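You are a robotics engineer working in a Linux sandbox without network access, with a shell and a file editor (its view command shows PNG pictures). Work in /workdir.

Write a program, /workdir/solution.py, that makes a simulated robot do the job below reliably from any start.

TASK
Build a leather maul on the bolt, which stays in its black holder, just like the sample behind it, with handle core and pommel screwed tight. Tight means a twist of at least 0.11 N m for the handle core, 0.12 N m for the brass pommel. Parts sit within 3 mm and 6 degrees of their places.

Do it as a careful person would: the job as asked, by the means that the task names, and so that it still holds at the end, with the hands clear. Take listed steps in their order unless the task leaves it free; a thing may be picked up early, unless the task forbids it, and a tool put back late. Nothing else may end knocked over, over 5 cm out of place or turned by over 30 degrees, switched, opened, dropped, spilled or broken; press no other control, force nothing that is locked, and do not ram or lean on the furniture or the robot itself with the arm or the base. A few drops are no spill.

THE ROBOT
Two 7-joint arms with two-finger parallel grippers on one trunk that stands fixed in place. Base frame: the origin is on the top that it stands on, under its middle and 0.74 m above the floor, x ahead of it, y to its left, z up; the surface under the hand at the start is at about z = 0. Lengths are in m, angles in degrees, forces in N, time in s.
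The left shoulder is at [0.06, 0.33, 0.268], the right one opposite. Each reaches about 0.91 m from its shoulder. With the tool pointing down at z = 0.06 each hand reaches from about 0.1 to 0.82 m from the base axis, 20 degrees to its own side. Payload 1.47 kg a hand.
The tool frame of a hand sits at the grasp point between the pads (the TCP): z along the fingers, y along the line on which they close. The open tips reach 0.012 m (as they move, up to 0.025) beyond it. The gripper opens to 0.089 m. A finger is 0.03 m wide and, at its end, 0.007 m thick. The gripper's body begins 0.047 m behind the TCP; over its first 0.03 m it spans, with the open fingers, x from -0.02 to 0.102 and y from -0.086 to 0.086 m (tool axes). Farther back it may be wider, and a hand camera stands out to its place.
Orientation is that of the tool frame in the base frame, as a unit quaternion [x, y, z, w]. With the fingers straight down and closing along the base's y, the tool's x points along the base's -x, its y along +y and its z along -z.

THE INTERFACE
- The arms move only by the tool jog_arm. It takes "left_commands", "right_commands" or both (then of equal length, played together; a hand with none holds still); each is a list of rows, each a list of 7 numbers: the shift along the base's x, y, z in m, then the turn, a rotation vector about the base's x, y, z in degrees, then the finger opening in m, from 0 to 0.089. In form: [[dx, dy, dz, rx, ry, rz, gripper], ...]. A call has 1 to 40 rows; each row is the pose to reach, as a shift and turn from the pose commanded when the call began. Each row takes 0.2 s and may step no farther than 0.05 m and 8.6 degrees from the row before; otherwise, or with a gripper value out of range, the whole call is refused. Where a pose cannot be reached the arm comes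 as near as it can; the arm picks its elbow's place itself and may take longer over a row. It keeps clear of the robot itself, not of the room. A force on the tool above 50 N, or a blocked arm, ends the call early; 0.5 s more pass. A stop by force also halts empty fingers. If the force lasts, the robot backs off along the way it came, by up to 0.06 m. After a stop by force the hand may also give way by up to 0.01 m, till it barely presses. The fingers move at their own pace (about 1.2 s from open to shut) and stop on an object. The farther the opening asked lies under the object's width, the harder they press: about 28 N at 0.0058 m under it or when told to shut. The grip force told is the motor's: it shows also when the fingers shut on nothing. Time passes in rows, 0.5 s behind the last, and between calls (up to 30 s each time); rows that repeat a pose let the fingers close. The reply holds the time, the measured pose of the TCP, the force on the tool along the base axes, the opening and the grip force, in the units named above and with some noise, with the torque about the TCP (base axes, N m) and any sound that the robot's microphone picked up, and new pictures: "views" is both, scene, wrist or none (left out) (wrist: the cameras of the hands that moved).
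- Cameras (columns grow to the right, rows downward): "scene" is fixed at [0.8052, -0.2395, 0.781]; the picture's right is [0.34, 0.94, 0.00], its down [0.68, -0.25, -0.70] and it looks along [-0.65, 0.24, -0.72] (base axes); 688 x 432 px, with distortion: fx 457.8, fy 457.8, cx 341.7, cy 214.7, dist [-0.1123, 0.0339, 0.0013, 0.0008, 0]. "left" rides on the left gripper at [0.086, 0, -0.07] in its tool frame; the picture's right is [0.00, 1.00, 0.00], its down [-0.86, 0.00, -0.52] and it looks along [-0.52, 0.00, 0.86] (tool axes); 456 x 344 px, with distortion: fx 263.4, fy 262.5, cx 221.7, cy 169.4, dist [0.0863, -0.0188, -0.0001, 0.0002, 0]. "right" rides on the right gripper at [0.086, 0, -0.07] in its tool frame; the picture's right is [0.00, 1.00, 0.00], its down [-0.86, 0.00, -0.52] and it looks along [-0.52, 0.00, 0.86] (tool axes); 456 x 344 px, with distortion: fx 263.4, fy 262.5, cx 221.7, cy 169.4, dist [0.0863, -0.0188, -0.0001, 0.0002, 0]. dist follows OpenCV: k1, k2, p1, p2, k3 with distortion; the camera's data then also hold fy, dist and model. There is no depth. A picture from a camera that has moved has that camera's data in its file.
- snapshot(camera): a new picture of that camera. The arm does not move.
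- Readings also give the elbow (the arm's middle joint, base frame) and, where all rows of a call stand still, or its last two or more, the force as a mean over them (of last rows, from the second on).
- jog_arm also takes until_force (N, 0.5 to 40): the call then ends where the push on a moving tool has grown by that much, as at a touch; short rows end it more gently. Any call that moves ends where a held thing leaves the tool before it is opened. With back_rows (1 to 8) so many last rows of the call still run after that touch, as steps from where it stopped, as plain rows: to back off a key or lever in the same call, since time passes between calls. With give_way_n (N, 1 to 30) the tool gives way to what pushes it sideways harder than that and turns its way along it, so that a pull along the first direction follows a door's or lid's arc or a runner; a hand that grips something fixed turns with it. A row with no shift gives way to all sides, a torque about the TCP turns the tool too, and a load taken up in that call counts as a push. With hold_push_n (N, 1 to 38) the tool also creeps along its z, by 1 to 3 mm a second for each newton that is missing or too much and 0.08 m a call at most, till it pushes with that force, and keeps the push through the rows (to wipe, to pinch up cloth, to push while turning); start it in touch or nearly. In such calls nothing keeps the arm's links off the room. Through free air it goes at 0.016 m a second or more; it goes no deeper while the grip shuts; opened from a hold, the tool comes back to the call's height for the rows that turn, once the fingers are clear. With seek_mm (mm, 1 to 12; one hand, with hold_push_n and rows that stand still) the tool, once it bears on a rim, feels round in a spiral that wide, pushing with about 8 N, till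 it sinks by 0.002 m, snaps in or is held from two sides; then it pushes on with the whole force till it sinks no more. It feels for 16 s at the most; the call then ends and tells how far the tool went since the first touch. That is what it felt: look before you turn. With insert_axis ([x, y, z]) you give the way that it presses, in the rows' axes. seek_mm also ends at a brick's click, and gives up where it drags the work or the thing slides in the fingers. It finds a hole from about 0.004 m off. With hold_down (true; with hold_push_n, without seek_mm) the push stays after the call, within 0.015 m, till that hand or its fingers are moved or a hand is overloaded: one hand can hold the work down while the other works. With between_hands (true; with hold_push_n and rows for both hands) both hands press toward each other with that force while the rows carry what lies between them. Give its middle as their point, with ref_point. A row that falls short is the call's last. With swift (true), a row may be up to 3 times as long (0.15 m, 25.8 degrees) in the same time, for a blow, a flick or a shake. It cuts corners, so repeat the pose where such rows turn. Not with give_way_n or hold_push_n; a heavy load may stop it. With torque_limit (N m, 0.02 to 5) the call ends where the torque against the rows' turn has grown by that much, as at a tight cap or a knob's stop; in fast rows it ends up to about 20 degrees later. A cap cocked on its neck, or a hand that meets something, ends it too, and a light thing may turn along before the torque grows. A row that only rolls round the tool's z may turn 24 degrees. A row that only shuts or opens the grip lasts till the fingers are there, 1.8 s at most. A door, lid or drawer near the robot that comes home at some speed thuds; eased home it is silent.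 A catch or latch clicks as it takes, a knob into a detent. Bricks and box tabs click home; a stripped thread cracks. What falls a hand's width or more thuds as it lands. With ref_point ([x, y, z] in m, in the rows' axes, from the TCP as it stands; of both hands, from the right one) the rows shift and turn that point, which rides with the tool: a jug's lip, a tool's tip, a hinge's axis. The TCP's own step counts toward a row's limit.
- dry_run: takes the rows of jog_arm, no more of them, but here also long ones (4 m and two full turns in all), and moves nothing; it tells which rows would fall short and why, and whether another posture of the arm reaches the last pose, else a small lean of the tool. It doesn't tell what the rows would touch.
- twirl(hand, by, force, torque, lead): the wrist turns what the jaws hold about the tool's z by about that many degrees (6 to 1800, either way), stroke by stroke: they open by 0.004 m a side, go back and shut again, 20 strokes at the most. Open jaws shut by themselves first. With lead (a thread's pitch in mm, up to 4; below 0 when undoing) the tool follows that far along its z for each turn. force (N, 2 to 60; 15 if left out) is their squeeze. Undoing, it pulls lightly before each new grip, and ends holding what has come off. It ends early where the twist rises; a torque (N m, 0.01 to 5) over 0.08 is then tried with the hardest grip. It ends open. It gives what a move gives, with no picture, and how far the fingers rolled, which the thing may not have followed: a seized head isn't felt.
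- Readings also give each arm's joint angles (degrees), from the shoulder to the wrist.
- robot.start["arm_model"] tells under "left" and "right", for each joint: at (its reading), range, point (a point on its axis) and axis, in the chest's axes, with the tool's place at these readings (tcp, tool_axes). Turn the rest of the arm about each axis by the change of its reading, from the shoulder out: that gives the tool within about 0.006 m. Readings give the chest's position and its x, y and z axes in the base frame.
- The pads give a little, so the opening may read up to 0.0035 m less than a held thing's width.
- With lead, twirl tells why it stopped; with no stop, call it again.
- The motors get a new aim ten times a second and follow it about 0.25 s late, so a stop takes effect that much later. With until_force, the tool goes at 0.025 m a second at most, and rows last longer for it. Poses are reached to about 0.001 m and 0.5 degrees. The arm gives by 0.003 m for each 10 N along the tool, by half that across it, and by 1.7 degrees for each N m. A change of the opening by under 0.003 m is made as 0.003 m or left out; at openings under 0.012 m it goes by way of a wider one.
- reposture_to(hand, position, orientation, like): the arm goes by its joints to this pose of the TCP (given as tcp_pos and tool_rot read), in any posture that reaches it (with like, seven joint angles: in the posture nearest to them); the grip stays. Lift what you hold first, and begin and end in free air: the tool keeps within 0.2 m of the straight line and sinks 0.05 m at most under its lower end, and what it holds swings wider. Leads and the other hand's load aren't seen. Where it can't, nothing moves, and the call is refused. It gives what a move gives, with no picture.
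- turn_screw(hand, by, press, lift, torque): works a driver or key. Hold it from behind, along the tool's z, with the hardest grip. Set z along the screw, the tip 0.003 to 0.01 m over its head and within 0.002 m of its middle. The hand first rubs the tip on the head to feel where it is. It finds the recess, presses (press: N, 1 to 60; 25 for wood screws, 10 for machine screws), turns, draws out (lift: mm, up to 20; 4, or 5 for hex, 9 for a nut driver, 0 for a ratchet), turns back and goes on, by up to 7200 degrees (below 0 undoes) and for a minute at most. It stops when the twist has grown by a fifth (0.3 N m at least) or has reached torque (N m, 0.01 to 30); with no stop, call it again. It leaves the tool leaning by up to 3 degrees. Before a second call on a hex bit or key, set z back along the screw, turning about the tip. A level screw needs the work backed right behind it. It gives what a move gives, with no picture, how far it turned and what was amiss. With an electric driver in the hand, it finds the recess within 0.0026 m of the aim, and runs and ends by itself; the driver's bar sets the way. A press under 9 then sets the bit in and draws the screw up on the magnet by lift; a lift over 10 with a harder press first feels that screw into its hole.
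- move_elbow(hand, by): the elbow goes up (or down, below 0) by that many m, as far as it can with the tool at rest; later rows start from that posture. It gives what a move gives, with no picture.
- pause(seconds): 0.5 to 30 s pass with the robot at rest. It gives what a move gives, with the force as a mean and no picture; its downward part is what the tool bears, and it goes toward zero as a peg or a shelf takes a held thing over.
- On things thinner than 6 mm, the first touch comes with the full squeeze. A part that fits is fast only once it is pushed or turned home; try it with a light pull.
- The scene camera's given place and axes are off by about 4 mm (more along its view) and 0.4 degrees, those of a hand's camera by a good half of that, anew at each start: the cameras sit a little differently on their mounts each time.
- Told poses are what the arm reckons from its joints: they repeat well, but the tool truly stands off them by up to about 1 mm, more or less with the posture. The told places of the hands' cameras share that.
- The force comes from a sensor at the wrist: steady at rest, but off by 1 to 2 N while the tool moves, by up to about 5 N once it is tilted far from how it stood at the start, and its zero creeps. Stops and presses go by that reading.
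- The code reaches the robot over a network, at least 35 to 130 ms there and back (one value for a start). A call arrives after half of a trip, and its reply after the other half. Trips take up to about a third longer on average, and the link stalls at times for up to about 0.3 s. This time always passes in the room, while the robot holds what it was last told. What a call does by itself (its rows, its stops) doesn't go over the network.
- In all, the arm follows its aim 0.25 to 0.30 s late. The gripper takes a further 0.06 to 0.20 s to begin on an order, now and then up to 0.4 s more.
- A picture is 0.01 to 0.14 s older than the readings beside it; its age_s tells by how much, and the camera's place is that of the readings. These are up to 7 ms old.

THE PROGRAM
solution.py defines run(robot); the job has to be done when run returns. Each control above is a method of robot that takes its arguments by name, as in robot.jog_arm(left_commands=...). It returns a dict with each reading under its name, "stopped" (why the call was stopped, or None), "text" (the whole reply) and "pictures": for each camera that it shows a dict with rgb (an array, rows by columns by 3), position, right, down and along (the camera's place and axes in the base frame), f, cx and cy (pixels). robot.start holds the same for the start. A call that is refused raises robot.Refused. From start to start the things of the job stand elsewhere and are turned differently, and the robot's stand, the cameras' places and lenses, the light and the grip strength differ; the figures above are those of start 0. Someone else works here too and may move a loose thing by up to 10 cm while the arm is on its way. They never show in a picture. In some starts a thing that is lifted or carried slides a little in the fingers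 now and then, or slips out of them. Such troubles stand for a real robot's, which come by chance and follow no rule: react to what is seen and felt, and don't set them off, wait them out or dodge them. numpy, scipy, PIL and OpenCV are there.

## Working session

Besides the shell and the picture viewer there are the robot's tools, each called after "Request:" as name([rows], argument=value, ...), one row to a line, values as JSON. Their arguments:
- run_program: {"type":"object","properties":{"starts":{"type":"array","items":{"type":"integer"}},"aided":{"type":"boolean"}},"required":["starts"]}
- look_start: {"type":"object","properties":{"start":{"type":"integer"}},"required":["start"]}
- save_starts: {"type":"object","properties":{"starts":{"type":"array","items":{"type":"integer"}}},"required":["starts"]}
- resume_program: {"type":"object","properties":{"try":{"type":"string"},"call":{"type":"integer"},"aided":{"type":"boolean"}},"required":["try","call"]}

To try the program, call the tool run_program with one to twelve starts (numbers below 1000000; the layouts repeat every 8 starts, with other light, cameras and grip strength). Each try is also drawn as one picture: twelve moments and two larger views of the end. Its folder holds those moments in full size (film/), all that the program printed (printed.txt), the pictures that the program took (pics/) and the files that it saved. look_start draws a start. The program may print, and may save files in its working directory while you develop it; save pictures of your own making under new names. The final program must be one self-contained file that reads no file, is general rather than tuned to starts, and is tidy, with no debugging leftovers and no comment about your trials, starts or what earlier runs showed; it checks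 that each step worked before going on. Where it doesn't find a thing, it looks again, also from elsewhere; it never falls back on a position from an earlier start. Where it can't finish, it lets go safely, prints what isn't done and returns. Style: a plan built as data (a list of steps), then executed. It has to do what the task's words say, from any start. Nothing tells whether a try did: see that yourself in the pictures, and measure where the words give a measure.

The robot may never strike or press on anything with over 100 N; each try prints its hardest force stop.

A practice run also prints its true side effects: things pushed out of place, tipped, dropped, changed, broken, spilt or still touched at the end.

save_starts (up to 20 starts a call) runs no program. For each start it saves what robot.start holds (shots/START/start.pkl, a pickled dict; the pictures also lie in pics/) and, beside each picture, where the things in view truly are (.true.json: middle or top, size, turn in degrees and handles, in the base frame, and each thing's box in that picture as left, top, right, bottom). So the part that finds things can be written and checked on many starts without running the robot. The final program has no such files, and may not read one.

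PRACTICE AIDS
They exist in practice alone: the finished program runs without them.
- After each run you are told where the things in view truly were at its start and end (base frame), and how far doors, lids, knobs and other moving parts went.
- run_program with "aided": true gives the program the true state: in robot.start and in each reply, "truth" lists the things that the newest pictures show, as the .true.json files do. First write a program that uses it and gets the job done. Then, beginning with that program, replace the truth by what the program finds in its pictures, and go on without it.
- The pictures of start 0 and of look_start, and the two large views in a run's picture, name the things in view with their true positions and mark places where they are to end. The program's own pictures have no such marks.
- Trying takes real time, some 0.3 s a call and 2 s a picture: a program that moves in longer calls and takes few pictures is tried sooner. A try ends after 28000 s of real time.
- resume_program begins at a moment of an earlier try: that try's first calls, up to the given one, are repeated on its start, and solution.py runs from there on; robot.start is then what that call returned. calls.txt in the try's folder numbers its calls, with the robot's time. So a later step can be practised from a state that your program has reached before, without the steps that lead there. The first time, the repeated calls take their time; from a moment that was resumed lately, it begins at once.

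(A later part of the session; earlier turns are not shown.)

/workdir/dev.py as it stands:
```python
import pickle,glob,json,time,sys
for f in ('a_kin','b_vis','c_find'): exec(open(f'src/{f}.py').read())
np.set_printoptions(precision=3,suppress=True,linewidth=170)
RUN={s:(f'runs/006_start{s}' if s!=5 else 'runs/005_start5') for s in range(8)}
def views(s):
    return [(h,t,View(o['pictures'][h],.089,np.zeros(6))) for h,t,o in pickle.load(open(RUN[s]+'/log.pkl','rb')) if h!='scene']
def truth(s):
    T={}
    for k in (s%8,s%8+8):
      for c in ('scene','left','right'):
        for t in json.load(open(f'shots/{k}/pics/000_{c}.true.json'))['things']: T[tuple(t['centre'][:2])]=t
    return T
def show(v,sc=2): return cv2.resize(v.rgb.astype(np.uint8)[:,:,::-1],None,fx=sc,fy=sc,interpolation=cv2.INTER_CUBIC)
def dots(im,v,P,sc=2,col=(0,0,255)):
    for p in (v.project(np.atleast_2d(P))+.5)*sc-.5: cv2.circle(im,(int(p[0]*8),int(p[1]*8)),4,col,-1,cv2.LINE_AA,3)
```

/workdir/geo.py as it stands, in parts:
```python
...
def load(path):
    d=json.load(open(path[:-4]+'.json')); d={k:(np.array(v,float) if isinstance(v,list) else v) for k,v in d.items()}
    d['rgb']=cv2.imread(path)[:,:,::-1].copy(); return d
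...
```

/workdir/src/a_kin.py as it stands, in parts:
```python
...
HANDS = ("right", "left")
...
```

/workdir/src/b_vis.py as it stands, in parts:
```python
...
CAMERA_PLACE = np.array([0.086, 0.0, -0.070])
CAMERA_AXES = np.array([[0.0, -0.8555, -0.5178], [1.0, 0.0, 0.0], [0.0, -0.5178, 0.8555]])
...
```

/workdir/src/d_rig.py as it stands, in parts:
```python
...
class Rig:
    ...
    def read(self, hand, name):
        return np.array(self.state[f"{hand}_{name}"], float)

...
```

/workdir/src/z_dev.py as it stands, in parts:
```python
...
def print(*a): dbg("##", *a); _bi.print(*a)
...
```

```bash
cd /workdir && cat > tmp/c5.py <<'E'
exec(open('dev.py').read())
np.set_printoptions(precision=2)
R=pickle.load(open('runs/014_start0/views.pkl','rb'))
for h in HANDS:
    D=np.array([r['axes'].T@(np.array(r['pic']['position'])-r['pos'])*1e3 for r in R if r['hand']==h]); print(h,D.mean(0),D.std(0))
    A=np.array([Rotation.from_matrix(r['axes'].T@np.column_stack([r['pic'][k] for k in ('right','down','along')])@CAMERA_AXES.T).as_rotvec(degrees=True) for r in R if r['hand']==h]); print(A.mean(0),A.std(0))
print({k:v for k,v in R[0]['pic'].items() if k!='rgb'})
E
python3 tmp/c5.py
```

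```text
right [ 85.73   0.07 -69.9 ] [0.22 0.26 0.25]
[ 0.01  0.08 -0.02] [0.05 0.08 0.06]
left [ 85.71   0.12 -70.47] [0.64 1.01 0.22]
[ 0.    0.03 -0.02] [0.07 0.07 0.05]
{'position': array([ 0.53, -0.2 ,  0.34]), 'right': array([ 0., -1.,  0.]), 'down': array([-0.86, -0.  ,  0.52]), 'along': array([-0.52, -0.  , -0.86]), 'f': 263.4, 'cx': 221.7, 'cy': 169.4, 'fy': 262.5, 'dist': array([ 0.09, -0.02, -0.  ,  0.  ,  0.  ]), 'model': 'radial', 'age_s': 0.028}
```

```bash
cd /workdir && cat > tmp/c5.py <<'E'
exec(open('dev.py').read())
np.set_printoptions(precision=2)
for s in range(4):
  R=pickle.load(open(f'runs/014_start{s}/views.pkl','rb'))
  for h in HANDS:
    Q=[r for r in R if r['hand']==h]
    D=np.array([(np.array(r['pic']['position'])-r['pos']-r['axes']@CAMERA_PLACE)*1e3 for r in Q])
    A=np.vstack([np.hstack([np.eye(3),r['axes']]) for r in Q]); x=np.linalg.solve(A.T@A+np.diag([0,0,0,.01,.01,.01]),A.T@D.ravel())
    print(s,h,len(Q),'base',x[:3],'tool',x[3:],'res',(D.ravel()-A@x).reshape(-1,3).std(0),'mount',Q[-1]['mount'][:3]*1e3,np.degrees(Q[-1]['mount'][3:]))
  print(Q[-1]['bolt'] and {h:b*1e3 for h,b in Q[-1]['bolt'].items()})
R=pickle.load(open(f'runs/014_start1/views.pkl','rb'))
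for r in R[8:34]:
    if r['hand']=='left': print(r['n'],r['by'],r['pos']*1e3,(np.array(r['pic']['position'])-r['pos']-r['axes']@CAMERA_PLACE)*1e3,r['axes'][:2,0])
E
python3 tmp/c5.py
```

```text
0 right 61 base [ 0.13 -0.11 -0.73] tool [-0.33 -0.04 -0.62] res [0.2  0.21 0.27] mount [-2.85  1.94 -0.13] [-0.11  0.07  0.09]
0 left 52 base [ 1.16  0.12 -0.24] tool [-0.34  0.03 -0.7 ] res [0.19 0.19 0.22] mount [ 1.06  0.69 -2.37] [-0.21 -0.12  0.28]
{'right': array([225.43,   0.01, 118.65]), 'left': array([226.24,   0.23, 117.92])}
1 right 48 base [-0.13 -0.01 -1.29] tool [-0.35  0.04 -1.  ] res [0.29 0.19 0.3 ] mount [ 0.76  0.3  -3.78] [ 0.15 -0.08  0.23]
1 left 103 base [-0.74 -1.41 -0.59] tool [-0.38  0.   -1.03] res [0.24 0.23 0.21] mount [ 0.9  -0.95 -1.72] [0.11 0.12 0.22]
{'right': array([224.14,  -0.33, 118.66]), 'left': array([224.18,  -1.56, 118.66])}
2 right 67 base [ 0.06  0.18 -0.4 ] tool [-0.32  0.07 -0.26] res [0.21 0.22 0.25] mount [ 2.28  0.43 -0.08] [ 0.07 -0.27  0.09]
2 left 46 base [-0.6   1.14  1.27] tool [-0.34 -0.01  0.82] res [0.23 0.19 0.24] mount [ 2.08 -0.02  0.33] [0.04 0.13 0.09]
{'right': array([225.04,   0.05, 117.98]), 'left': array([224.33,   0.99, 118.56])}
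3 right 82 base [-0.12  0.2  -0.56] tool [-0.36  0.02 -0.33] res [0.15 0.18 0.22] mount [-0.12  1.36  1.22] [-0.29  0.23  0.11]
3 left 60 base [-1.62  0.23  0.2 ] tool [-0.37 -0.04 -0.31] res [0.18 0.17 0.2 ] mount [-0.45  0.65 -5.25] [-0.3   0.17  0.03]
{'right': array([224.83,   0.01, 117.96]), 'left': array([224.15,   0.55, 118.09])}
34 look_from [279.5 169.5 240.2] [-1.3  -1.23  0.5 ] [1. 0.]
37 look_from [ 200.9 -199.4  260.6] [-1.48 -1.61  0.04] [1. 0.]
40 look_from [244.8   1.8 200.6] [-0.66 -2.85  0.04] [0.18 0.98]
42 look_from [244.1  -0.3 200. ] [-1.14 -1.83  0.47] [ 1. -0.]
44 look_from [244.4   0.1 199.8] [-0.54 -1.12  0.44] [ 0.17 -0.99]
47 take [ 147.6 -208.   159.9] [-0.31 -0.86  0.46] [ 0.34 -0.94]
49 close_on [ 147.  -208.9   65.2] [-0.91 -0.76  0.46] [ 0.34 -0.94]
53 close_on [ 146.9 -208.7   25. ] [-0.85 -1.06  0.5 ] [ 0.34 -0.94]
57 over_rod [224.3  -2.7 188.2] [-1.28 -1.11  0.75] [ 0.64 -0.77]
67 take [ 290.2 -220.2  159.3] [-0.83 -1.15  0.17] [ 0.64 -0.77]
69 close_on [ 289.5 -220.    64.6] [-1.16 -0.99  0.23] [ 0.64 -0.77]
77 take [ 288.3 -221.3  160.2] [-1.32 -1.29  0.61] [ 0.87 -0.5 ]
79 take [ 209.1 -217.4  160. ] [-2.42 -1.35  0.44] [ 0.77 -0.64]
81 close_on [ 209.1 -217.5   64.7] [-1.04 -1.07  0.44] [ 0.77 -0.64]
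85 close_on [ 209.2 -217.8   24.7] [-1.04 -1.07  0.54] [ 0.77 -0.64]
90 over_rod [224.2  -1.3 188.1] [-1.07 -1.31  0.38] [ 0.87 -0.5 ]
102 take [ 415.7 -108.7  158.3] [-1.02 -1.31  0.1 ] [ 0.94 -0.34]
104 close_on [ 415.9 -108.3   63. ] [-1.28 -1.24  0.43] [ 0.94 -0.34]
108 close_on [ 414.4 -109.5   22.8] [-0.95 -1.21  0.6 ] [ 0.94 -0.34]
113 over_rod [223.7  -1.2 186.4] [-0.76 -1.08  0.3 ] [ 0.87 -0.5 ]
121 take [ 247.6 -116.8  158.6] [-0.81 -1.25  0.7 ] [ 0.77 -0.64]
123 close_on [ 248.1 -116.6   64. ] [-1.42 -0.76  0.88] [ 0.77 -0.64]
127 close_on [ 248.  -116.7   23.4] [-1.2  -1.16  0.9 ] [ 0.77 -0.64]
131 over_rod [224.2  -1.5 186.3] [-1.13 -1.21  0.56] [ 0.77 -0.64]
154 take [  13.  -221.7  162.8] [-0.65 -1.18  0.19] [-0.16  0.93]
```

```bash
cd /workdir && ls && wc -l src/*.py && cat src/a_kin.py src/b_vis.py
```

```text
__pycache__
arm.py
base.py
build.sh
dev.py
exp.sh
fake.py
geo.py
kin.py
mont.py
ov.py
pics
runs
shots
solution.py
src
start0
sumry.py
t_c.py
t_col.py
t_col2.py
t_det.py
t_f.py
t_g.py
t_h.py
t_k.py
t_kin.py
t_meas.py
t_p.py
t_r.py
t_r2.py
t_s.py
t_sh.py
t_sh2.py
t_sh3.py
t_t.py
t_v.py
tmp
  297 src/a_kin.py
  270 src/b_vis.py
  197 src/c_find.py
  219 src/d_rig.py
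  409 src/e_job.py
   45 src/x_survey.py
   86 src/z_dev.py
 1523 total
import heapq
from dataclasses import dataclass, field

import cv2
import numpy as np
from scipy.ndimage import map_coordinates, maximum_filter
from scipy.optimize import least_squares, linear_sum_assignment
from scipy.spatial.transform import Rotation

HANDS = ("right", "left")
UP = np.array([0.0, 0.0, 1.0])


class Failed(Exception):
    """A step could not be done."""


# --------------------------------------------------------------------------------------------
# The arms. Figures are those of the right arm with all joints at zero, from its shoulder;
# the left arm is its mirror image.
# --------------------------------------------------------------------------------------------

SHOULDER = np.array([0.06, -0.33, 0.268])
MIRROR = {"right": np.array([1.0, 1.0, 1.0]), "left": np.array([1.0, -1.0, 1.0])}
ELBOW = np.array([0.0525, 0.0, 0.293])
WRIST = np.array([-0.025, 0.0, 0.6355])
TCP = np.array([-0.101, 0.0, 0.8825])
JOINT_POINTS = (np.zeros(3), np.zeros(3), np.zeros(3), ELBOW, WRIST, WRIST, TCP)
TOOL_FLIP = np.array([-1.0, -1.0, 1.0])
JOINT_LOW = np.array([-165.0, -105.0, -165.0, 30.0, -150.0, -80.0, -160.0])
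JOINT_HIGH = np.array([165.0, 105.0, 165.0, 174.0, 150.0, 150.0, 160.0])
PARKED = np.array([95.0, 0.0, -125.0, 90.0, 0.0, 90.0, 0.0])
PALM_DEPTH = 0.047
FULL_OPENING = 0.089

LINK_CAPSULES = (
    (1, (0, 0, -0.08), (0, -0.003, 0), 0.050),
    (2, (0, 0.03, 0), (0, 0.085, 0), 0.052),
    (2, (0, 0.088, 0.03), (0, 0.085, 0.10), 0.044),
    (2, (0, 0.05, 0.12), (0, 0, 0.14), 0.048),
    (3, (0, 0, 0.18), (0.0525, 0.02, 0.293), 0.052),
    (4, (0.0525, -0.02, 0.293), (0.0525, -0.07, 0.293), 0.050),
    (4, (0.01, -0.065, 0.31), (-0.025, -0.05, 0.35), 0.046),
    (4, (-0.025, 0, 0.37), (-0.025, 0, 0.49), 0.043),
    (5, (-0.025, -0.03, 0.53), (-0.025, -0.065, 0.57), 0.034),
    (5, (-0.025, -0.06, 0.60), (-0.025, -0.055, 0.6355), 0.038),
    (6, (-0.025, -0.025, 0.6355), (-0.025, 0.008, 0.6355), 0.045),
    (6, (-0.06, 0, 0.625), (-0.095, 0, 0.62), 0.044),
    (6, (-0.101, 0, 0.645), (-0.101, 0, 0.7325), 0.040),
)


def other_hand(hand):
    return HANDS[1 - HANDS.index(hand)]


def beads(start, end, radius, spacing=0.035):
    """Spheres (x, y, z, radius) along a line."""
    count = int(np.ceil(np.linalg.norm(np.subtract(end, start)) / spacing)) + 1
    return np.column_stack([np.linspace(start, end, count), np.full(count, radius)])


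LINK_SPHERES = np.vstack([beads(*capsule[1:]) for capsule in LINK_CAPSULES])
LINK_OF_SPHERE = np.concatenate([[c[0]] * len(beads(*c[1:])) for c in LINK_CAPSULES])


def unit(v):
    return v / np.maximum(np.linalg.norm(v, axis=-1, keepdims=True), 1e-12)


def dot(a, b):
    return np.sum(a * b, axis=-1)


def wrap(degrees):
    return (degrees + 180.0) % 360.0 - 180.0


def turn(axis, degrees):
    """Rotation matrices about the y or z axis, for any array of angles."""
    c, s = np.cos(np.radians(degrees)), np.sin(np.radians(degrees))
    o, i = np.zeros_like(c), np.ones_like(c)
    cells = {"y": [c, o, s, o, i, o, -s, o, c], "z": [c, -s, o, s, c, o, o, o, i]}[axis]
    return np.stack(cells, axis=-1).reshape(np.shape(c) + (3, 3))


def tool_axes(yaw, tilt=0.0):
    """Fingers down, the camera on the side of `yaw`; a tilt leans the hand away from it."""
    return turn("z", yaw) @ np.diag([1.0, -1.0, -1.0]) @ turn("y", tilt)


def link_frames(joints):
    """Rotation and shift of each link of the right arm, for an array of postures."""
    rot = np.broadcast_to(np.eye(3), (len(joints), 3, 3))
    pos = np.broadcast_to(SHOULDER, (len(joints), 3))
    frames = []
    for i, point in enumerate(JOINT_POINTS):
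        turned = rot @ turn("zy"[i % 2], joints[:, i])
        rot, pos = turned, pos + (rot - turned) @ point
        frames.append((rot, pos))
    return frames


def forward(hand, joints):
    """Places and axes of the tool for an array of postures."""
    rot, pos = link_frames(np.atleast_2d(joints))[-1]
    mirror = MIRROR[hand]
    return (rot @ TCP + pos) * mirror, rot * TOOL_FLIP * np.outer(mirror, mirror)


def inverse(hand, pos, axes, swing, flipped):
    """Postures that reach the poses, or NaN. `swing` sets the wrist round the tool's axis."""
    mirror = MIRROR[hand]
    rot7 = axes * np.outer(mirror, mirror) * TOOL_FLIP
    z6 = rot7[..., 2]
    reach = pos * mirror - SHOULDER
    inward = unit(dot(reach, z6)[..., None] * z6 - reach)
    angle = np.radians(swing)[..., None]
    x6 = np.cos(angle) * inward + np.sin(angle) * np.cross(z6, inward)
    y6 = np.cross(z6, x6)
    q7 = np.arctan2(dot(rot7[..., 0], y6), dot(rot7[..., 0], x6))
    wrist = reach + (WRIST - TCP)[0] * x6 + (WRIST - TCP)[2] * z6
    fore = WRIST - ELBOW
    with np.errstate(invalid="ignore", divide="ignore"):
        bend = np.arccos((dot(wrist, wrist) - ELBOW @ ELBOW - fore @ fore)
                         / (2 * np.linalg.norm(ELBOW) * np.linalg.norm(fore)))
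        q4 = bend + np.arctan2(ELBOW[0], ELBOW[2]) - np.arctan2(fore[0], fore[2])
        rot4 = turn("y", np.degrees(q4))
        local = ELBOW + rot4 @ fore
        slope = np.arctan2(local[..., 0], local[..., 2])
        line = unit(wrist)
        across = unit(y6 - dot(y6, line)[..., None] * line)
        share = (-dot(y6, line) / dot(y6, across) / np.tan(q4 - slope))[..., None]
        outward = share * across + np.sqrt(1 - share ** 2) * np.cross(across, line)
    rot3 = np.stack([outward, np.cross(line, outward), line], axis=-1) @ turn("y", -np.degrees(slope))
    sign = np.where(flipped, -1.0, 1.0)
    q1 = np.arctan2(sign * rot3[..., 1, 2], sign * rot3[..., 0, 2])
    q2 = sign * np.arccos(np.clip(rot3[..., 2, 2], -1, 1))
    q3 = np.arctan2(sign * rot3[..., 2, 1], -sign * rot3[..., 2, 0])
    rest = np.swapaxes(rot3 @ rot4, -1, -2) @ np.stack(np.broadcast_arrays(x6, y6, z6), axis=-1)
    q5 = np.arctan2(-rest[..., 0, 1], rest[..., 1, 1])
    q6 = np.arctan2(-rest[..., 2, 0], rest[..., 2, 2])
    return np.degrees(np.stack(np.broadcast_arrays(q1, q2, q3, q4, q5, q6, q7), axis=-1))


def in_range(joints):
    return np.all((joints >= JOINT_LOW) & (joints <= JOINT_HIGH), axis=-1)


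def tip_reach(opening):
    """How far the finger tips stand out beyond the TCP; they swing on 55 mm links."""
    return np.sqrt(0.055 ** 2 - (opening / 2 - 0.009) ** 2) - 0.030


def hand_spheres(opening):
    """The gripper as spheres in the tool frame."""
    tip, pad = tip_reach(opening), opening / 2
    half = [(x, pad + 0.0035, tip - 0.004, 0.004) for x in (-0.0115, 0.0, 0.0115)]
    half += [(x, pad + 0.005, tip - 0.016, 0.007) for x in (-0.009, 0.009)]
    half += [(x, pad + 0.007, tip - 0.032, 0.009) for x in (-0.008, 0.008)]
    half += [(0, pad + 0.013, tip - 0.046, 0.015), (0, pad + 0.024, tip - 0.060, 0.013),
             (0, 0.046 + 0.32 * opening, -0.04 - 0.33 * opening, 0.013),
             (0, 0.032, -0.067, 0.022), (0, 0.023, -0.095, 0.030), (0, 0.012, -0.130, 0.038),
             (0, 0.044, -0.168, 0.015)]
    middle = [(0, 0, -0.067, 0.022), (-0.041, 0, -0.100, 0.025), (-0.041, 0, -0.125, 0.025),
              (0.087, 0, -0.072, 0.022), (0.055, 0, -0.100, 0.012)]
    half = np.array(half)
    return np.vstack([half, half * [1, -1, 1, 1], middle])


def arm_spheres(hand, joints, tool_spheres):
    """Centres (posture, sphere, 3) and radii of the links' spheres, then of the tool's."""
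    frames = link_frames(joints)
    centres = [LINK_SPHERES[LINK_OF_SPHERE == i + 1, :3] @ np.swapaxes(rot, 1, 2) + pos[:, None]
               for i, (rot, pos) in enumerate(frames[:6])]
    rot, pos = frames[6]
    on_tool = tool_spheres[:, :3] * MIRROR[hand] * TOOL_FLIP + TCP
    centres.append(on_tool @ np.swapaxes(rot, 1, 2) + pos[:, None])
    radii = np.concatenate([LINK_SPHERES[:, 3], tool_spheres[:, 3]])
    return np.concatenate(centres, axis=1) * MIRROR[hand], radii


# --------------------------------------------------------------------------------------------
# Free space and paths through it
# --------------------------------------------------------------------------------------------

WALL_X = -0.175
GUARD = 0.011   # the robot keeps about this far from its own arms, and outside the balls round their bases
BASE_BALLS = [(x, y, z, radius) for y in (-0.33, 0.33)
              for x, z, radius in ((0.033, 0.081, 0.063), (0.074, 0.063, 0.064), (0.068, 0.135, 0.053))]
TRUNK_SPHERES = np.vstack([beads((0, 0, 0.10), (-0.14, 0, 0.85), 0.020, 0.025),
                           beads((-0.07, 0.008, 0.092), (0.048, 0.008, 0.092), 0.022, 0.02),
                           beads((-0.07, -0.008, 0.092), (0.048, -0.008, 0.092), 0.022, 0.02), BASE_BALLS])
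TRUNK_PILLARS = [(0, 0, 0.050, 0.047), (0, 0, 0.042, 0.085)] + [
    (0.06, y, radius, top) for y in (-0.33, 0.33) for radius, top in ((0.064, 0.012), (0.047, 0.32))]
NEIGHBOURS = ((0.42, 0.07), (0.55, 0.33))   # beyond this |y|, other work stands this high


def sphere_gaps(centres, radii, others, other_radii):
    squares = (dot(centres, centres)[..., None] + dot(others, others)[..., None, :]
               - 2 * centres @ np.swapaxes(others, -1, -2))
    return np.sqrt(np.maximum(squares, 0)) - radii[:, None] - other_radii


def pillar_gaps(centres, radii, pillars):
    """Gaps to upright cylinders (x, y, radius, top) that stand on the bench."""
    aside = np.hypot(centres[..., 0, None] - pillars[:, 0],
                     centres[..., 1, None] - pillars[:, 1]) - pillars[:, 2]
    above = centres[..., 2, None] - pillars[:, 3]
    outside = np.hypot(np.maximum(aside, 0), np.maximum(above, 0))
    return outside + np.minimum(np.maximum(aside, above), 0) - radii[:, None]


class Space:
    """What one arm has to keep clear of, given the other arm's posture."""

    def __init__(self, hand, other_joints, pillars):
        self.hand = hand
        centres, radii = arm_spheres(other_hand(hand), other_joints[None], hand_spheres(FULL_OPENING))
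        self.spheres = np.vstack([TRUNK_SPHERES, np.column_stack([centres[0], radii + GUARD])])
        self.pillars = np.array(TRUNK_PILLARS + list(pillars), float)

    def clearance(self, joints, tool_spheres, bench=True):
        """The least gap at each posture. The links are known less exactly than the hand."""
        centres, radii = arm_spheres(self.hand, np.atleast_2d(joints), tool_spheres)
        link = np.concatenate([LINK_OF_SPHERE, np.full(len(tool_spheres), 7)])
        own, outer, moving = link <= 2, link >= 5, link >= 2
        own_radii, radii = radii[own] + GUARD, radii + np.where(link < 7, 0.004, 0.0)
        c, r = centres[:, moving], radii[moving]
        gaps = [sphere_gaps(c, r, self.spheres[:, :3], self.spheres[:, 3]).min(axis=(1, 2)),
                sphere_gaps(centres[:, outer], radii[outer], centres[:, own], own_radii).min(axis=(1, 2)),
                pillar_gaps(centres[:, outer], radii[outer], self.pillars).min(axis=(1, 2)),
                (c[..., 0] - r - WALL_X).min(axis=1)]
        for beyond, height in NEIGHBOURS:
            gaps.append((np.maximum(beyond - np.abs(c[..., 1]), c[..., 2] - height) - r).min(axis=1))
        solid = np.ones(len(r), bool) if bench else r > 0.01
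        gaps.append((c[:, solid, 2] - r[solid]).min(axis=1))
        return np.min(gaps, axis=0)


def stopovers(hand, start, goal, rng, count):
    """Postures with the fingers down that a path may pass through."""
    ends, _ = forward(hand, np.array([start, goal]))
    pos = rng.uniform((0.16, -0.36, 0.07), (0.48, 0.36, 0.40), (count, 3))
    near = ends[rng.integers(0, 2, count)] + rng.uniform((0, -0.06, 0), (0.16, 0.06, 0.25), (count, 3))
    pos = np.where(rng.random((count, 1)) < 0.5, near, pos)
    joints = inverse(hand, pos, tool_axes(np.zeros(count)), rng.uniform(-30, 30, count),
                     rng.random(count) < 0.5)
    share = np.clip(rng.uniform(-0.5, 1.5, count), 0, 1)
    joints[:, 6] = start[6] + share * (goal[6] - start[6])
    return joints[in_range(joints)]


def find_path(space, start, goal, tool_spheres, rng, margin=0.025):
    """Postures from start to goal between which the joints can move straight, or None."""
    ends = np.array([start, goal])
    end_pos, _ = forward(space.hand, ends)
    end_gap = space.clearance(ends, tool_spheres)
    end_gap = np.minimum(0.7 * end_gap, end_gap - 0.002)

    def clear(joints):
        pos, _ = forward(space.hand, joints)
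        away = np.linalg.norm(pos[:, None] - end_pos, axis=2)
        need = np.minimum(margin, (end_gap + 0.1 * away).min(axis=1))
        return space.clearance(joints, tool_spheres) >= need

    def line_clear(a, b):
        line = np.linspace(a, b, int(np.abs(b - a).max() / 1.5) + 3)
        return clear(line[::6]).all() and clear(line).all()

    if line_clear(start, goal):
        return [goal]
    for count in (200, 600):
        nodes = stopovers(space.hand, start, goal, rng, count)
        nodes = np.vstack([ends, nodes[clear(nodes)]])
        heights = forward(space.hand, nodes)[0][:, 2]
        cost = np.linalg.norm((nodes[:, None] - nodes) * [1, 1, 0.7, 1, 0.5, 0.5, 0.2], axis=2)
        cost += 10 + 50 * heights
        queue, came_from = [(0.0, 0.0, 0, 0)], {}
        for _ in range(4 * count):
            if not queue:
                break
            _, spent, node, parent = heapq.heappop(queue)
            if node in came_from or (node and not line_clear(nodes[parent], nodes[node])):
                continue
            came_from[node] = parent
            if node == 1:
                path = []
                while node:
                    path.insert(0, nodes[node])
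                    node = came_from[node]
                return path
            for i in set(range(len(nodes))) - set(came_from):
                ahead = 0.0 if i == 1 else 1.5 * cost[i, 1]
                heapq.heappush(queue, (spent + cost[node, i] + ahead, spent + cost[node, i], i, node))
    return None

# --------------------------------------------------------------------------------------------
# The parts
# --------------------------------------------------------------------------------------------

@dataclass(frozen=True)
class Shape:
    """A turned part: (radius, height) from its foot up, its bore, and a rod on top."""
    material: str
    profile: tuple
    bore: float = 0.0
    rod: tuple = None

    @property
    def radius(self):
        return max(r for r, _ in self.profile)

    @property
    def height(self):
        return self.profile[-1][1]


def ring(material, foot, top, height, bore):
    return Shape(material, ((foot / 2, 0.0), (top / 2, height)), bore / 2)


BANDS, BAND = 11, 0.0095
PLATE, SPACER, CORE, POMMEL = "brass plate", "steel spacer", "handle core", "brass pommel"
DISCS = {f"{size} mm rawhide disc": ring("rawhide", size / 1000, (size - 4) / 1000, 0.014, 0.011)
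         for size in (58, 54, 50, 46, 42)}
WASHERS = {f"{colour} washer": ring(colour, 0.032, 0.032, BAND, 0.015)
           for colour in ("black", "brown", "red", "tan")}
SHAPES = {
    PLATE: ring("brass", 0.048, 0.048, 0.008, 0.0115),
    SPACER: ring("steel", 0.038, 0.038, 0.008, 0.0115),
    CORE: Shape("brass", ((0.0188, 0.0), (0.016, 0.012)), rod=(0.007, 0.116)),
    POMMEL: Shape("brass", ((0.017, 0.0), (0.017, 0.0115), (0.013, 0.016), (0.008, 0.0187), (0.002, 0.020))),
    **DISCS, **WASHERS,
}
HEAD = (PLATE, *DISCS, SPACER)
SEAT, BOLT_TOP, BOLT_RADIUS, BOLT_FLAT = 0.022, 0.1185, 0.005, 0.0038
CORE_TOP, PITCH = 0.126, 0.0015
CORE_FOOT = SEAT + sum(SHAPES[name].height for name in HEAD)
GRIP_FOOT = CORE_FOOT + SHAPES[CORE].height
SAMPLE_GRIP_FOOT = GRIP_FOOT + 0.0025

# Redness, lightness and blueness against the bench (logarithms), and how much they vary.
TINTS = {
    "black": ((-0.09, -0.95, 0.20), (0.05, 0.28, 0.08)),
    "brown": ((0.21, -0.62, 0.02), (0.08, 0.25, 0.09)),
    "red": ((0.62, -0.68, 0.18), (0.15, 0.25, 0.08)),
    "tan": ((0.10, 0.10, -0.14), (0.05, 0.20, 0.07)),
    "rawhide": ((-0.04, 0.28, 0.05), (0.04, 0.16, 0.06)),
    "steel": ((-0.09, 0.15, 0.21), (0.04, 0.28, 0.06)),
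    "brass": ((0.06, 0.05, -0.47), (0.09, 0.35, 0.15)),
}
EDGE_TINTS = {"black": (0.0, -1.45, 0.08), "brown": (0.35, -1.19, -0.16),
              "red": (0.95, -1.38, 0.04), "tan": (0.15, -0.29, -0.24)}


# --------------------------------------------------------------------------------------------
# Seeing
# --------------------------------------------------------------------------------------------

class View:
    """A hand camera's picture. `mount` corrects its told place and axes (camera axes)."""

    def __init__(self, picture, opening, mount, wood=None):
        self.rgb = np.asarray(picture["rgb"], np.float32)
        self.focal = np.array([picture["f"], picture.get("fy", picture["f"])])
        self.centre = np.array([picture["cx"], picture["cy"]])
        self.dist = np.asarray(picture.get("dist", np.zeros(5)), float)
        self.told_pos = np.asarray(picture["position"], float)
        self.told_axes = np.column_stack([picture[k] for k in ("right", "down", "along")])
        self.remount(np.zeros(6))
        self.free = self.mask_fingers(opening)
        self.remount(mount)
        self.wood = self.bench_colour() if wood is None else wood

    def bench_colour(self):
        colours, seen = self.sample(bench_grid(0.0, 0.005, ((0.05, 0.43), (-0.36, 0.36))))
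        return np.median(colours[seen], axis=0)

    def tint(self, colours):
        ratio = np.log(np.maximum(colours, 4.0) / self.wood)
        return ratio - ratio[..., 1:2] * [1, 0, 1]

    def brass(self, points):
        """How much like brass the points look, from 0 to 1."""
        colours, seen = self.sample(points)
        tint = self.tint(colours)
        return (np.clip((-tint[..., 2] - 0.18) / 0.2, 0, 1) * np.clip((0.4 - tint[..., 0]) / 0.15, 0, 1)
                * (tint[..., 1] > -1.2) * seen)

    def remount(self, mount):
        self.pos = self.told_pos + self.told_axes @ mount[:3]
        self.axes = self.told_axes @ Rotation.from_rotvec(mount[3:]).as_matrix()

    def mask_fingers(self, opening):
        axes = self.axes @ CAMERA_AXES.T
        tcp = self.pos - axes @ CAMERA_PLACE
        tip, pad = tip_reach(opening), opening / 2
        free = np.ones(self.rgb.shape[:2], np.uint8)
        for side in (-1, 1):
            corners = np.array([(x, side * y, z) for x in (-0.017, 0.017) for y, z in (
                (pad - 0.002, tip + 0.002), (pad + 0.010, tip + 0.002),
                (pad - 0.002, -0.045), (pad + 0.030, -0.045))])
            pixels = self.project(tcp + corners @ axes.T)
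            cv2.fillConvexPoly(free, cv2.convexHull(np.round(pixels).astype(np.int32)), 0)
        free[[0, 1, -2, -1]] = free[:, [0, 1, -2, -1]] = 0
        return free.astype(np.float32)

    def project(self, points):
        local = (points - self.pos) @ self.axes
        depth = np.maximum(local[..., 2], 1e-4)
        x, y = np.clip(local[..., 0] / depth, -1.6, 1.6), np.clip(local[..., 1] / depth, -1.6, 1.6)
        k1, k2, p1, p2, k3 = self.dist
        rr = x * x + y * y
        gain = 1 + rr * (k1 + rr * (k2 + rr * k3))
        bent = np.stack([x * gain + 2 * p1 * x * y + p2 * (rr + 2 * x * x),
                         y * gain + 2 * p2 * x * y + p1 * (rr + 2 * y * y)], axis=-1)
        return bent * self.focal + self.centre

    def at(self, pixels):
        """Colours at the pixels, and whether they are in sight."""
        grid = pixels.reshape(-1, pixels.shape[-2], 2).astype(np.float32)
        colours = cv2.remap(self.rgb, grid, None, cv2.INTER_CUBIC, borderMode=cv2.BORDER_REPLICATE)
        seen = cv2.remap(self.free, grid, None, cv2.INTER_NEAREST) > 0.5
        return colours.reshape(pixels.shape[:-1] + (3,)), seen.reshape(pixels.shape[:-1])

    def sample(self, points):
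        return self.at(self.project(points))

    def colour(self, points):
        """The median colour over the points, or None if most are hidden."""
        colours, seen = self.sample(points)
        return np.maximum(np.median(colours[seen], axis=0), 1.0) if seen.mean() > 0.25 else None


CAMERA_PLACE = np.array([0.086, 0.0, -0.070])
CAMERA_AXES = np.array([[0.0, -0.8555, -0.5178], [1.0, 0.0, 0.0], [0.0, -0.5178, 0.8555]])
BENCH = ((-0.10, 0.56), (-0.42, 0.43))
GRID = 0.001


def bench_grid(height, step=GRID, area=BENCH):
    x, y = np.meshgrid(np.arange(*area[0], step), np.arange(*area[1], step), indexing="ij")
    return np.stack([x, y, np.full_like(x, height)], axis=-1)


def round_about(count):
    angles = (np.arange(count) + 0.5) * 2 * np.pi / count
    return np.column_stack([np.cos(angles), np.sin(angles), np.zeros(count)])


def circles(foot, radii, height, count=32):
    return foot + height * UP + np.multiply.outer(radii, round_about(count))


def outline(view, shape, foot):
    """Points on the edges that the shape shows from the camera, and a step outward at each."""
    rim = round_about(48)
    (foot_r, _), (top_r, height) = shape.profile[0], shape.profile[-1]
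    sight = unit(foot + UP * height / 2 - view.pos)
    aside = unit(np.cross(sight, UP))
    if len(shape.profile) > 2:
        skin = np.vstack([foot + round_about(96) * r + UP * z for r, z in shape.profile])
        outward = rim[:, :1] * aside + rim[:, 1:2] * np.cross(aside, sight)
        rays = skin - view.pos
        return skin[np.argmax(rays / (rays @ sight)[:, None] @ outward.T, axis=0)], outward
    wall = rim * height + UP * (foot_r - top_r)
    near = rim[dot(unit(wall), unit(view.pos - foot - rim * foot_r)) > 0.15]
    edges = [(foot + near * foot_r, near)]
    if shape.rod:
        rod_r, rod_top = shape.rod
        rim = rim[(np.abs(rim @ aside) * top_r > rod_r + 0.002) | (rim @ sight < 0)]
        edges.append(rod_outline(view, foot, rod_r, height + 0.02, rod_top - 0.008))
    else:
        edges.append((foot + rim[::2] * shape.bore + UP * height, rim[::2]))
    edges.append((foot + rim * top_r + UP * height, rim))
    return np.vstack([points for points, _ in edges]), np.vstack([outward for _, outward in edges])


def rod_outline(view, foot, radius, low, high, count=16):
    aside = unit(np.cross(foot - view.pos, UP))
    outward = np.repeat([aside, -aside], count, axis=0)
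    return foot + np.tile(np.linspace(low, high, count), 2)[:, None] * UP + outward * radius, outward


def edge_offsets(view, points, outward, reach):
    """How far (pixels) the picture's edges lie from the points, along which normals, how clear."""
    pixels = view.project(points)
    along = view.project(points + 1e-4 * np.cross(outward, points - view.pos)) - pixels
    flat = np.abs(outward[:, 2]) < 1e-9
    round_rim = view.project(points + 1e-4 * np.cross(outward, UP)) - pixels
    on_rim = flat & (np.abs(dot(outward, unit(points - view.pos))) > 0.03)
    along = unit(np.where(on_rim[:, None], round_rim, along))
    normals = along[:, ::-1] * [1, -1]
    normals *= np.sign(dot(normals, view.project(points + 1e-4 * outward) - pixels) + 1e-12)[:, None]
    steps = np.arange(-reach - 1, reach + 1.01, 0.25)
    lines = pixels[:, None] + steps[:, None] * normals[:, None]
    colours, seen = view.at(lines + np.multiply.outer([-0.7, 0, 0.7], along)[:, :, None])
    colours = np.sqrt(np.maximum(colours.mean(axis=0), 0) + 10)
    slope = np.linalg.norm(colours[:, 6:] - colours[:, :-6], axis=2)
    steps = steps[3:-3]
    best = np.argmax((slope * np.exp(-0.5 * (steps / (1.2 * reach)) ** 2))[:, 1:-1], axis=1) + 1
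    before, peak, after = (slope[np.arange(len(best)), best + i] for i in (-1, 0, 1))
    curve = np.minimum(before - 2 * peak + after, -1e-6)
    offsets = steps[best] + 0.25 * np.clip(0.5 * (before - after) / curve, -1.5, 1.5)
    return offsets, normals, peak ** 2 / (peak ** 2 + 0.6 ** 2), seen.all(axis=(0, 2))


@dataclass
class Fit:
    foot: np.ndarray
    score: float
    seen: float
    swell: float


def fit_outline(views, edges, foot, reaches=(3, 2, 1.5, 1.5), ways=np.eye(3)[:2]):
    """Shift an outline, edges(view, foot), along `ways` until it lies on the pictures' edges."""
    foot, swell = np.array(foot, float), 0.0
    for reach in reaches:
        rows, offsets, weights, in_sight = [], [], [], []
        for view in views:
            points, outward = edges(view, foot)
            offset, normals, clear, seen = edge_offsets(view, points, outward, reach)
            pixels = view.project(points)
            rows.append(np.column_stack([dot(view.project(points + 1e-4 * way) - pixels, normals) * 10
                                         for way in (*ways, outward)]))
            offsets.append(offset)
            weights.append(clear * seen)
            in_sight.append(seen)
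        rows, offsets, weights, in_sight = map(np.concatenate, (rows, offsets, weights, in_sight))
        damping = np.diag([0.02] * len(ways) + [0.5])
        step = np.zeros(len(ways) + 1)
        for spread in (reach, reach / 2, 0.5, 0.4):
            weighted = rows.T * (weights / (1 + ((offsets - rows @ step) / spread) ** 2))
            step = np.linalg.solve(weighted @ rows + damping, weighted @ offsets)
        foot, swell = foot + step[:-1] @ ways / 1000, step[-1] / 1000
    misfit = offsets - rows[:, :-1] @ step[:-1]
    score = np.sum(weights * np.exp(-0.5 * (misfit / 0.7) ** 2)) / max(in_sight.sum(), 1)
    return Fit(foot, score, in_sight.mean(), swell)


def fit_shape(views, shape, foot, **options):
    return fit_outline(views, lambda view, at: outline(view, shape, at), foot, **options)


def round_things(view, area=BENCH):
    """Places (x, y) on the bench where the picture shows something round, and its radius."""
    grid = bench_grid(0.010, area=area)
    top_view, seen = view.sample(grid)
    seen &= np.linalg.norm(grid - view.pos, axis=2) < 2.4 * view.pos[2]
    top_view = cv2.GaussianBlur(np.sqrt(np.maximum(top_view, 0) + 10), None, 1.0)
    dx, dy = np.gradient(top_view, axis=(0, 1))
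    power = np.sum(dx * dx + dy * dy, axis=2) + 0.15 ** 2
    even = (np.sum(dx * dx - dy * dy, axis=2) / power * seen).astype(np.float32)
    odd = (np.sum(2 * dx * dy, axis=2) / power * seen).astype(np.float32)
    radii = np.array([16, 19, 21, 23, 25, 27])
    x, y = np.mgrid[-31:32, -31:32]
    responses = []
    for radius in radii:
        band = np.exp(-0.5 * (np.hypot(x, y) - radius) ** 2)
        kernel = band / band.sum() * np.exp(2j * np.arctan2(y, x))
        responses.append(cv2.filter2D(even, -1, kernel.real) + cv2.filter2D(odd, -1, kernel.imag))
    best = np.max(responses, axis=0)
    peaks = (best == maximum_filter(best, 21)) & (best > 0.45) & seen
    return zip(grid[peaks][:, :2], radii[np.argmax(responses, axis=0)[peaks]] * GRID)
```

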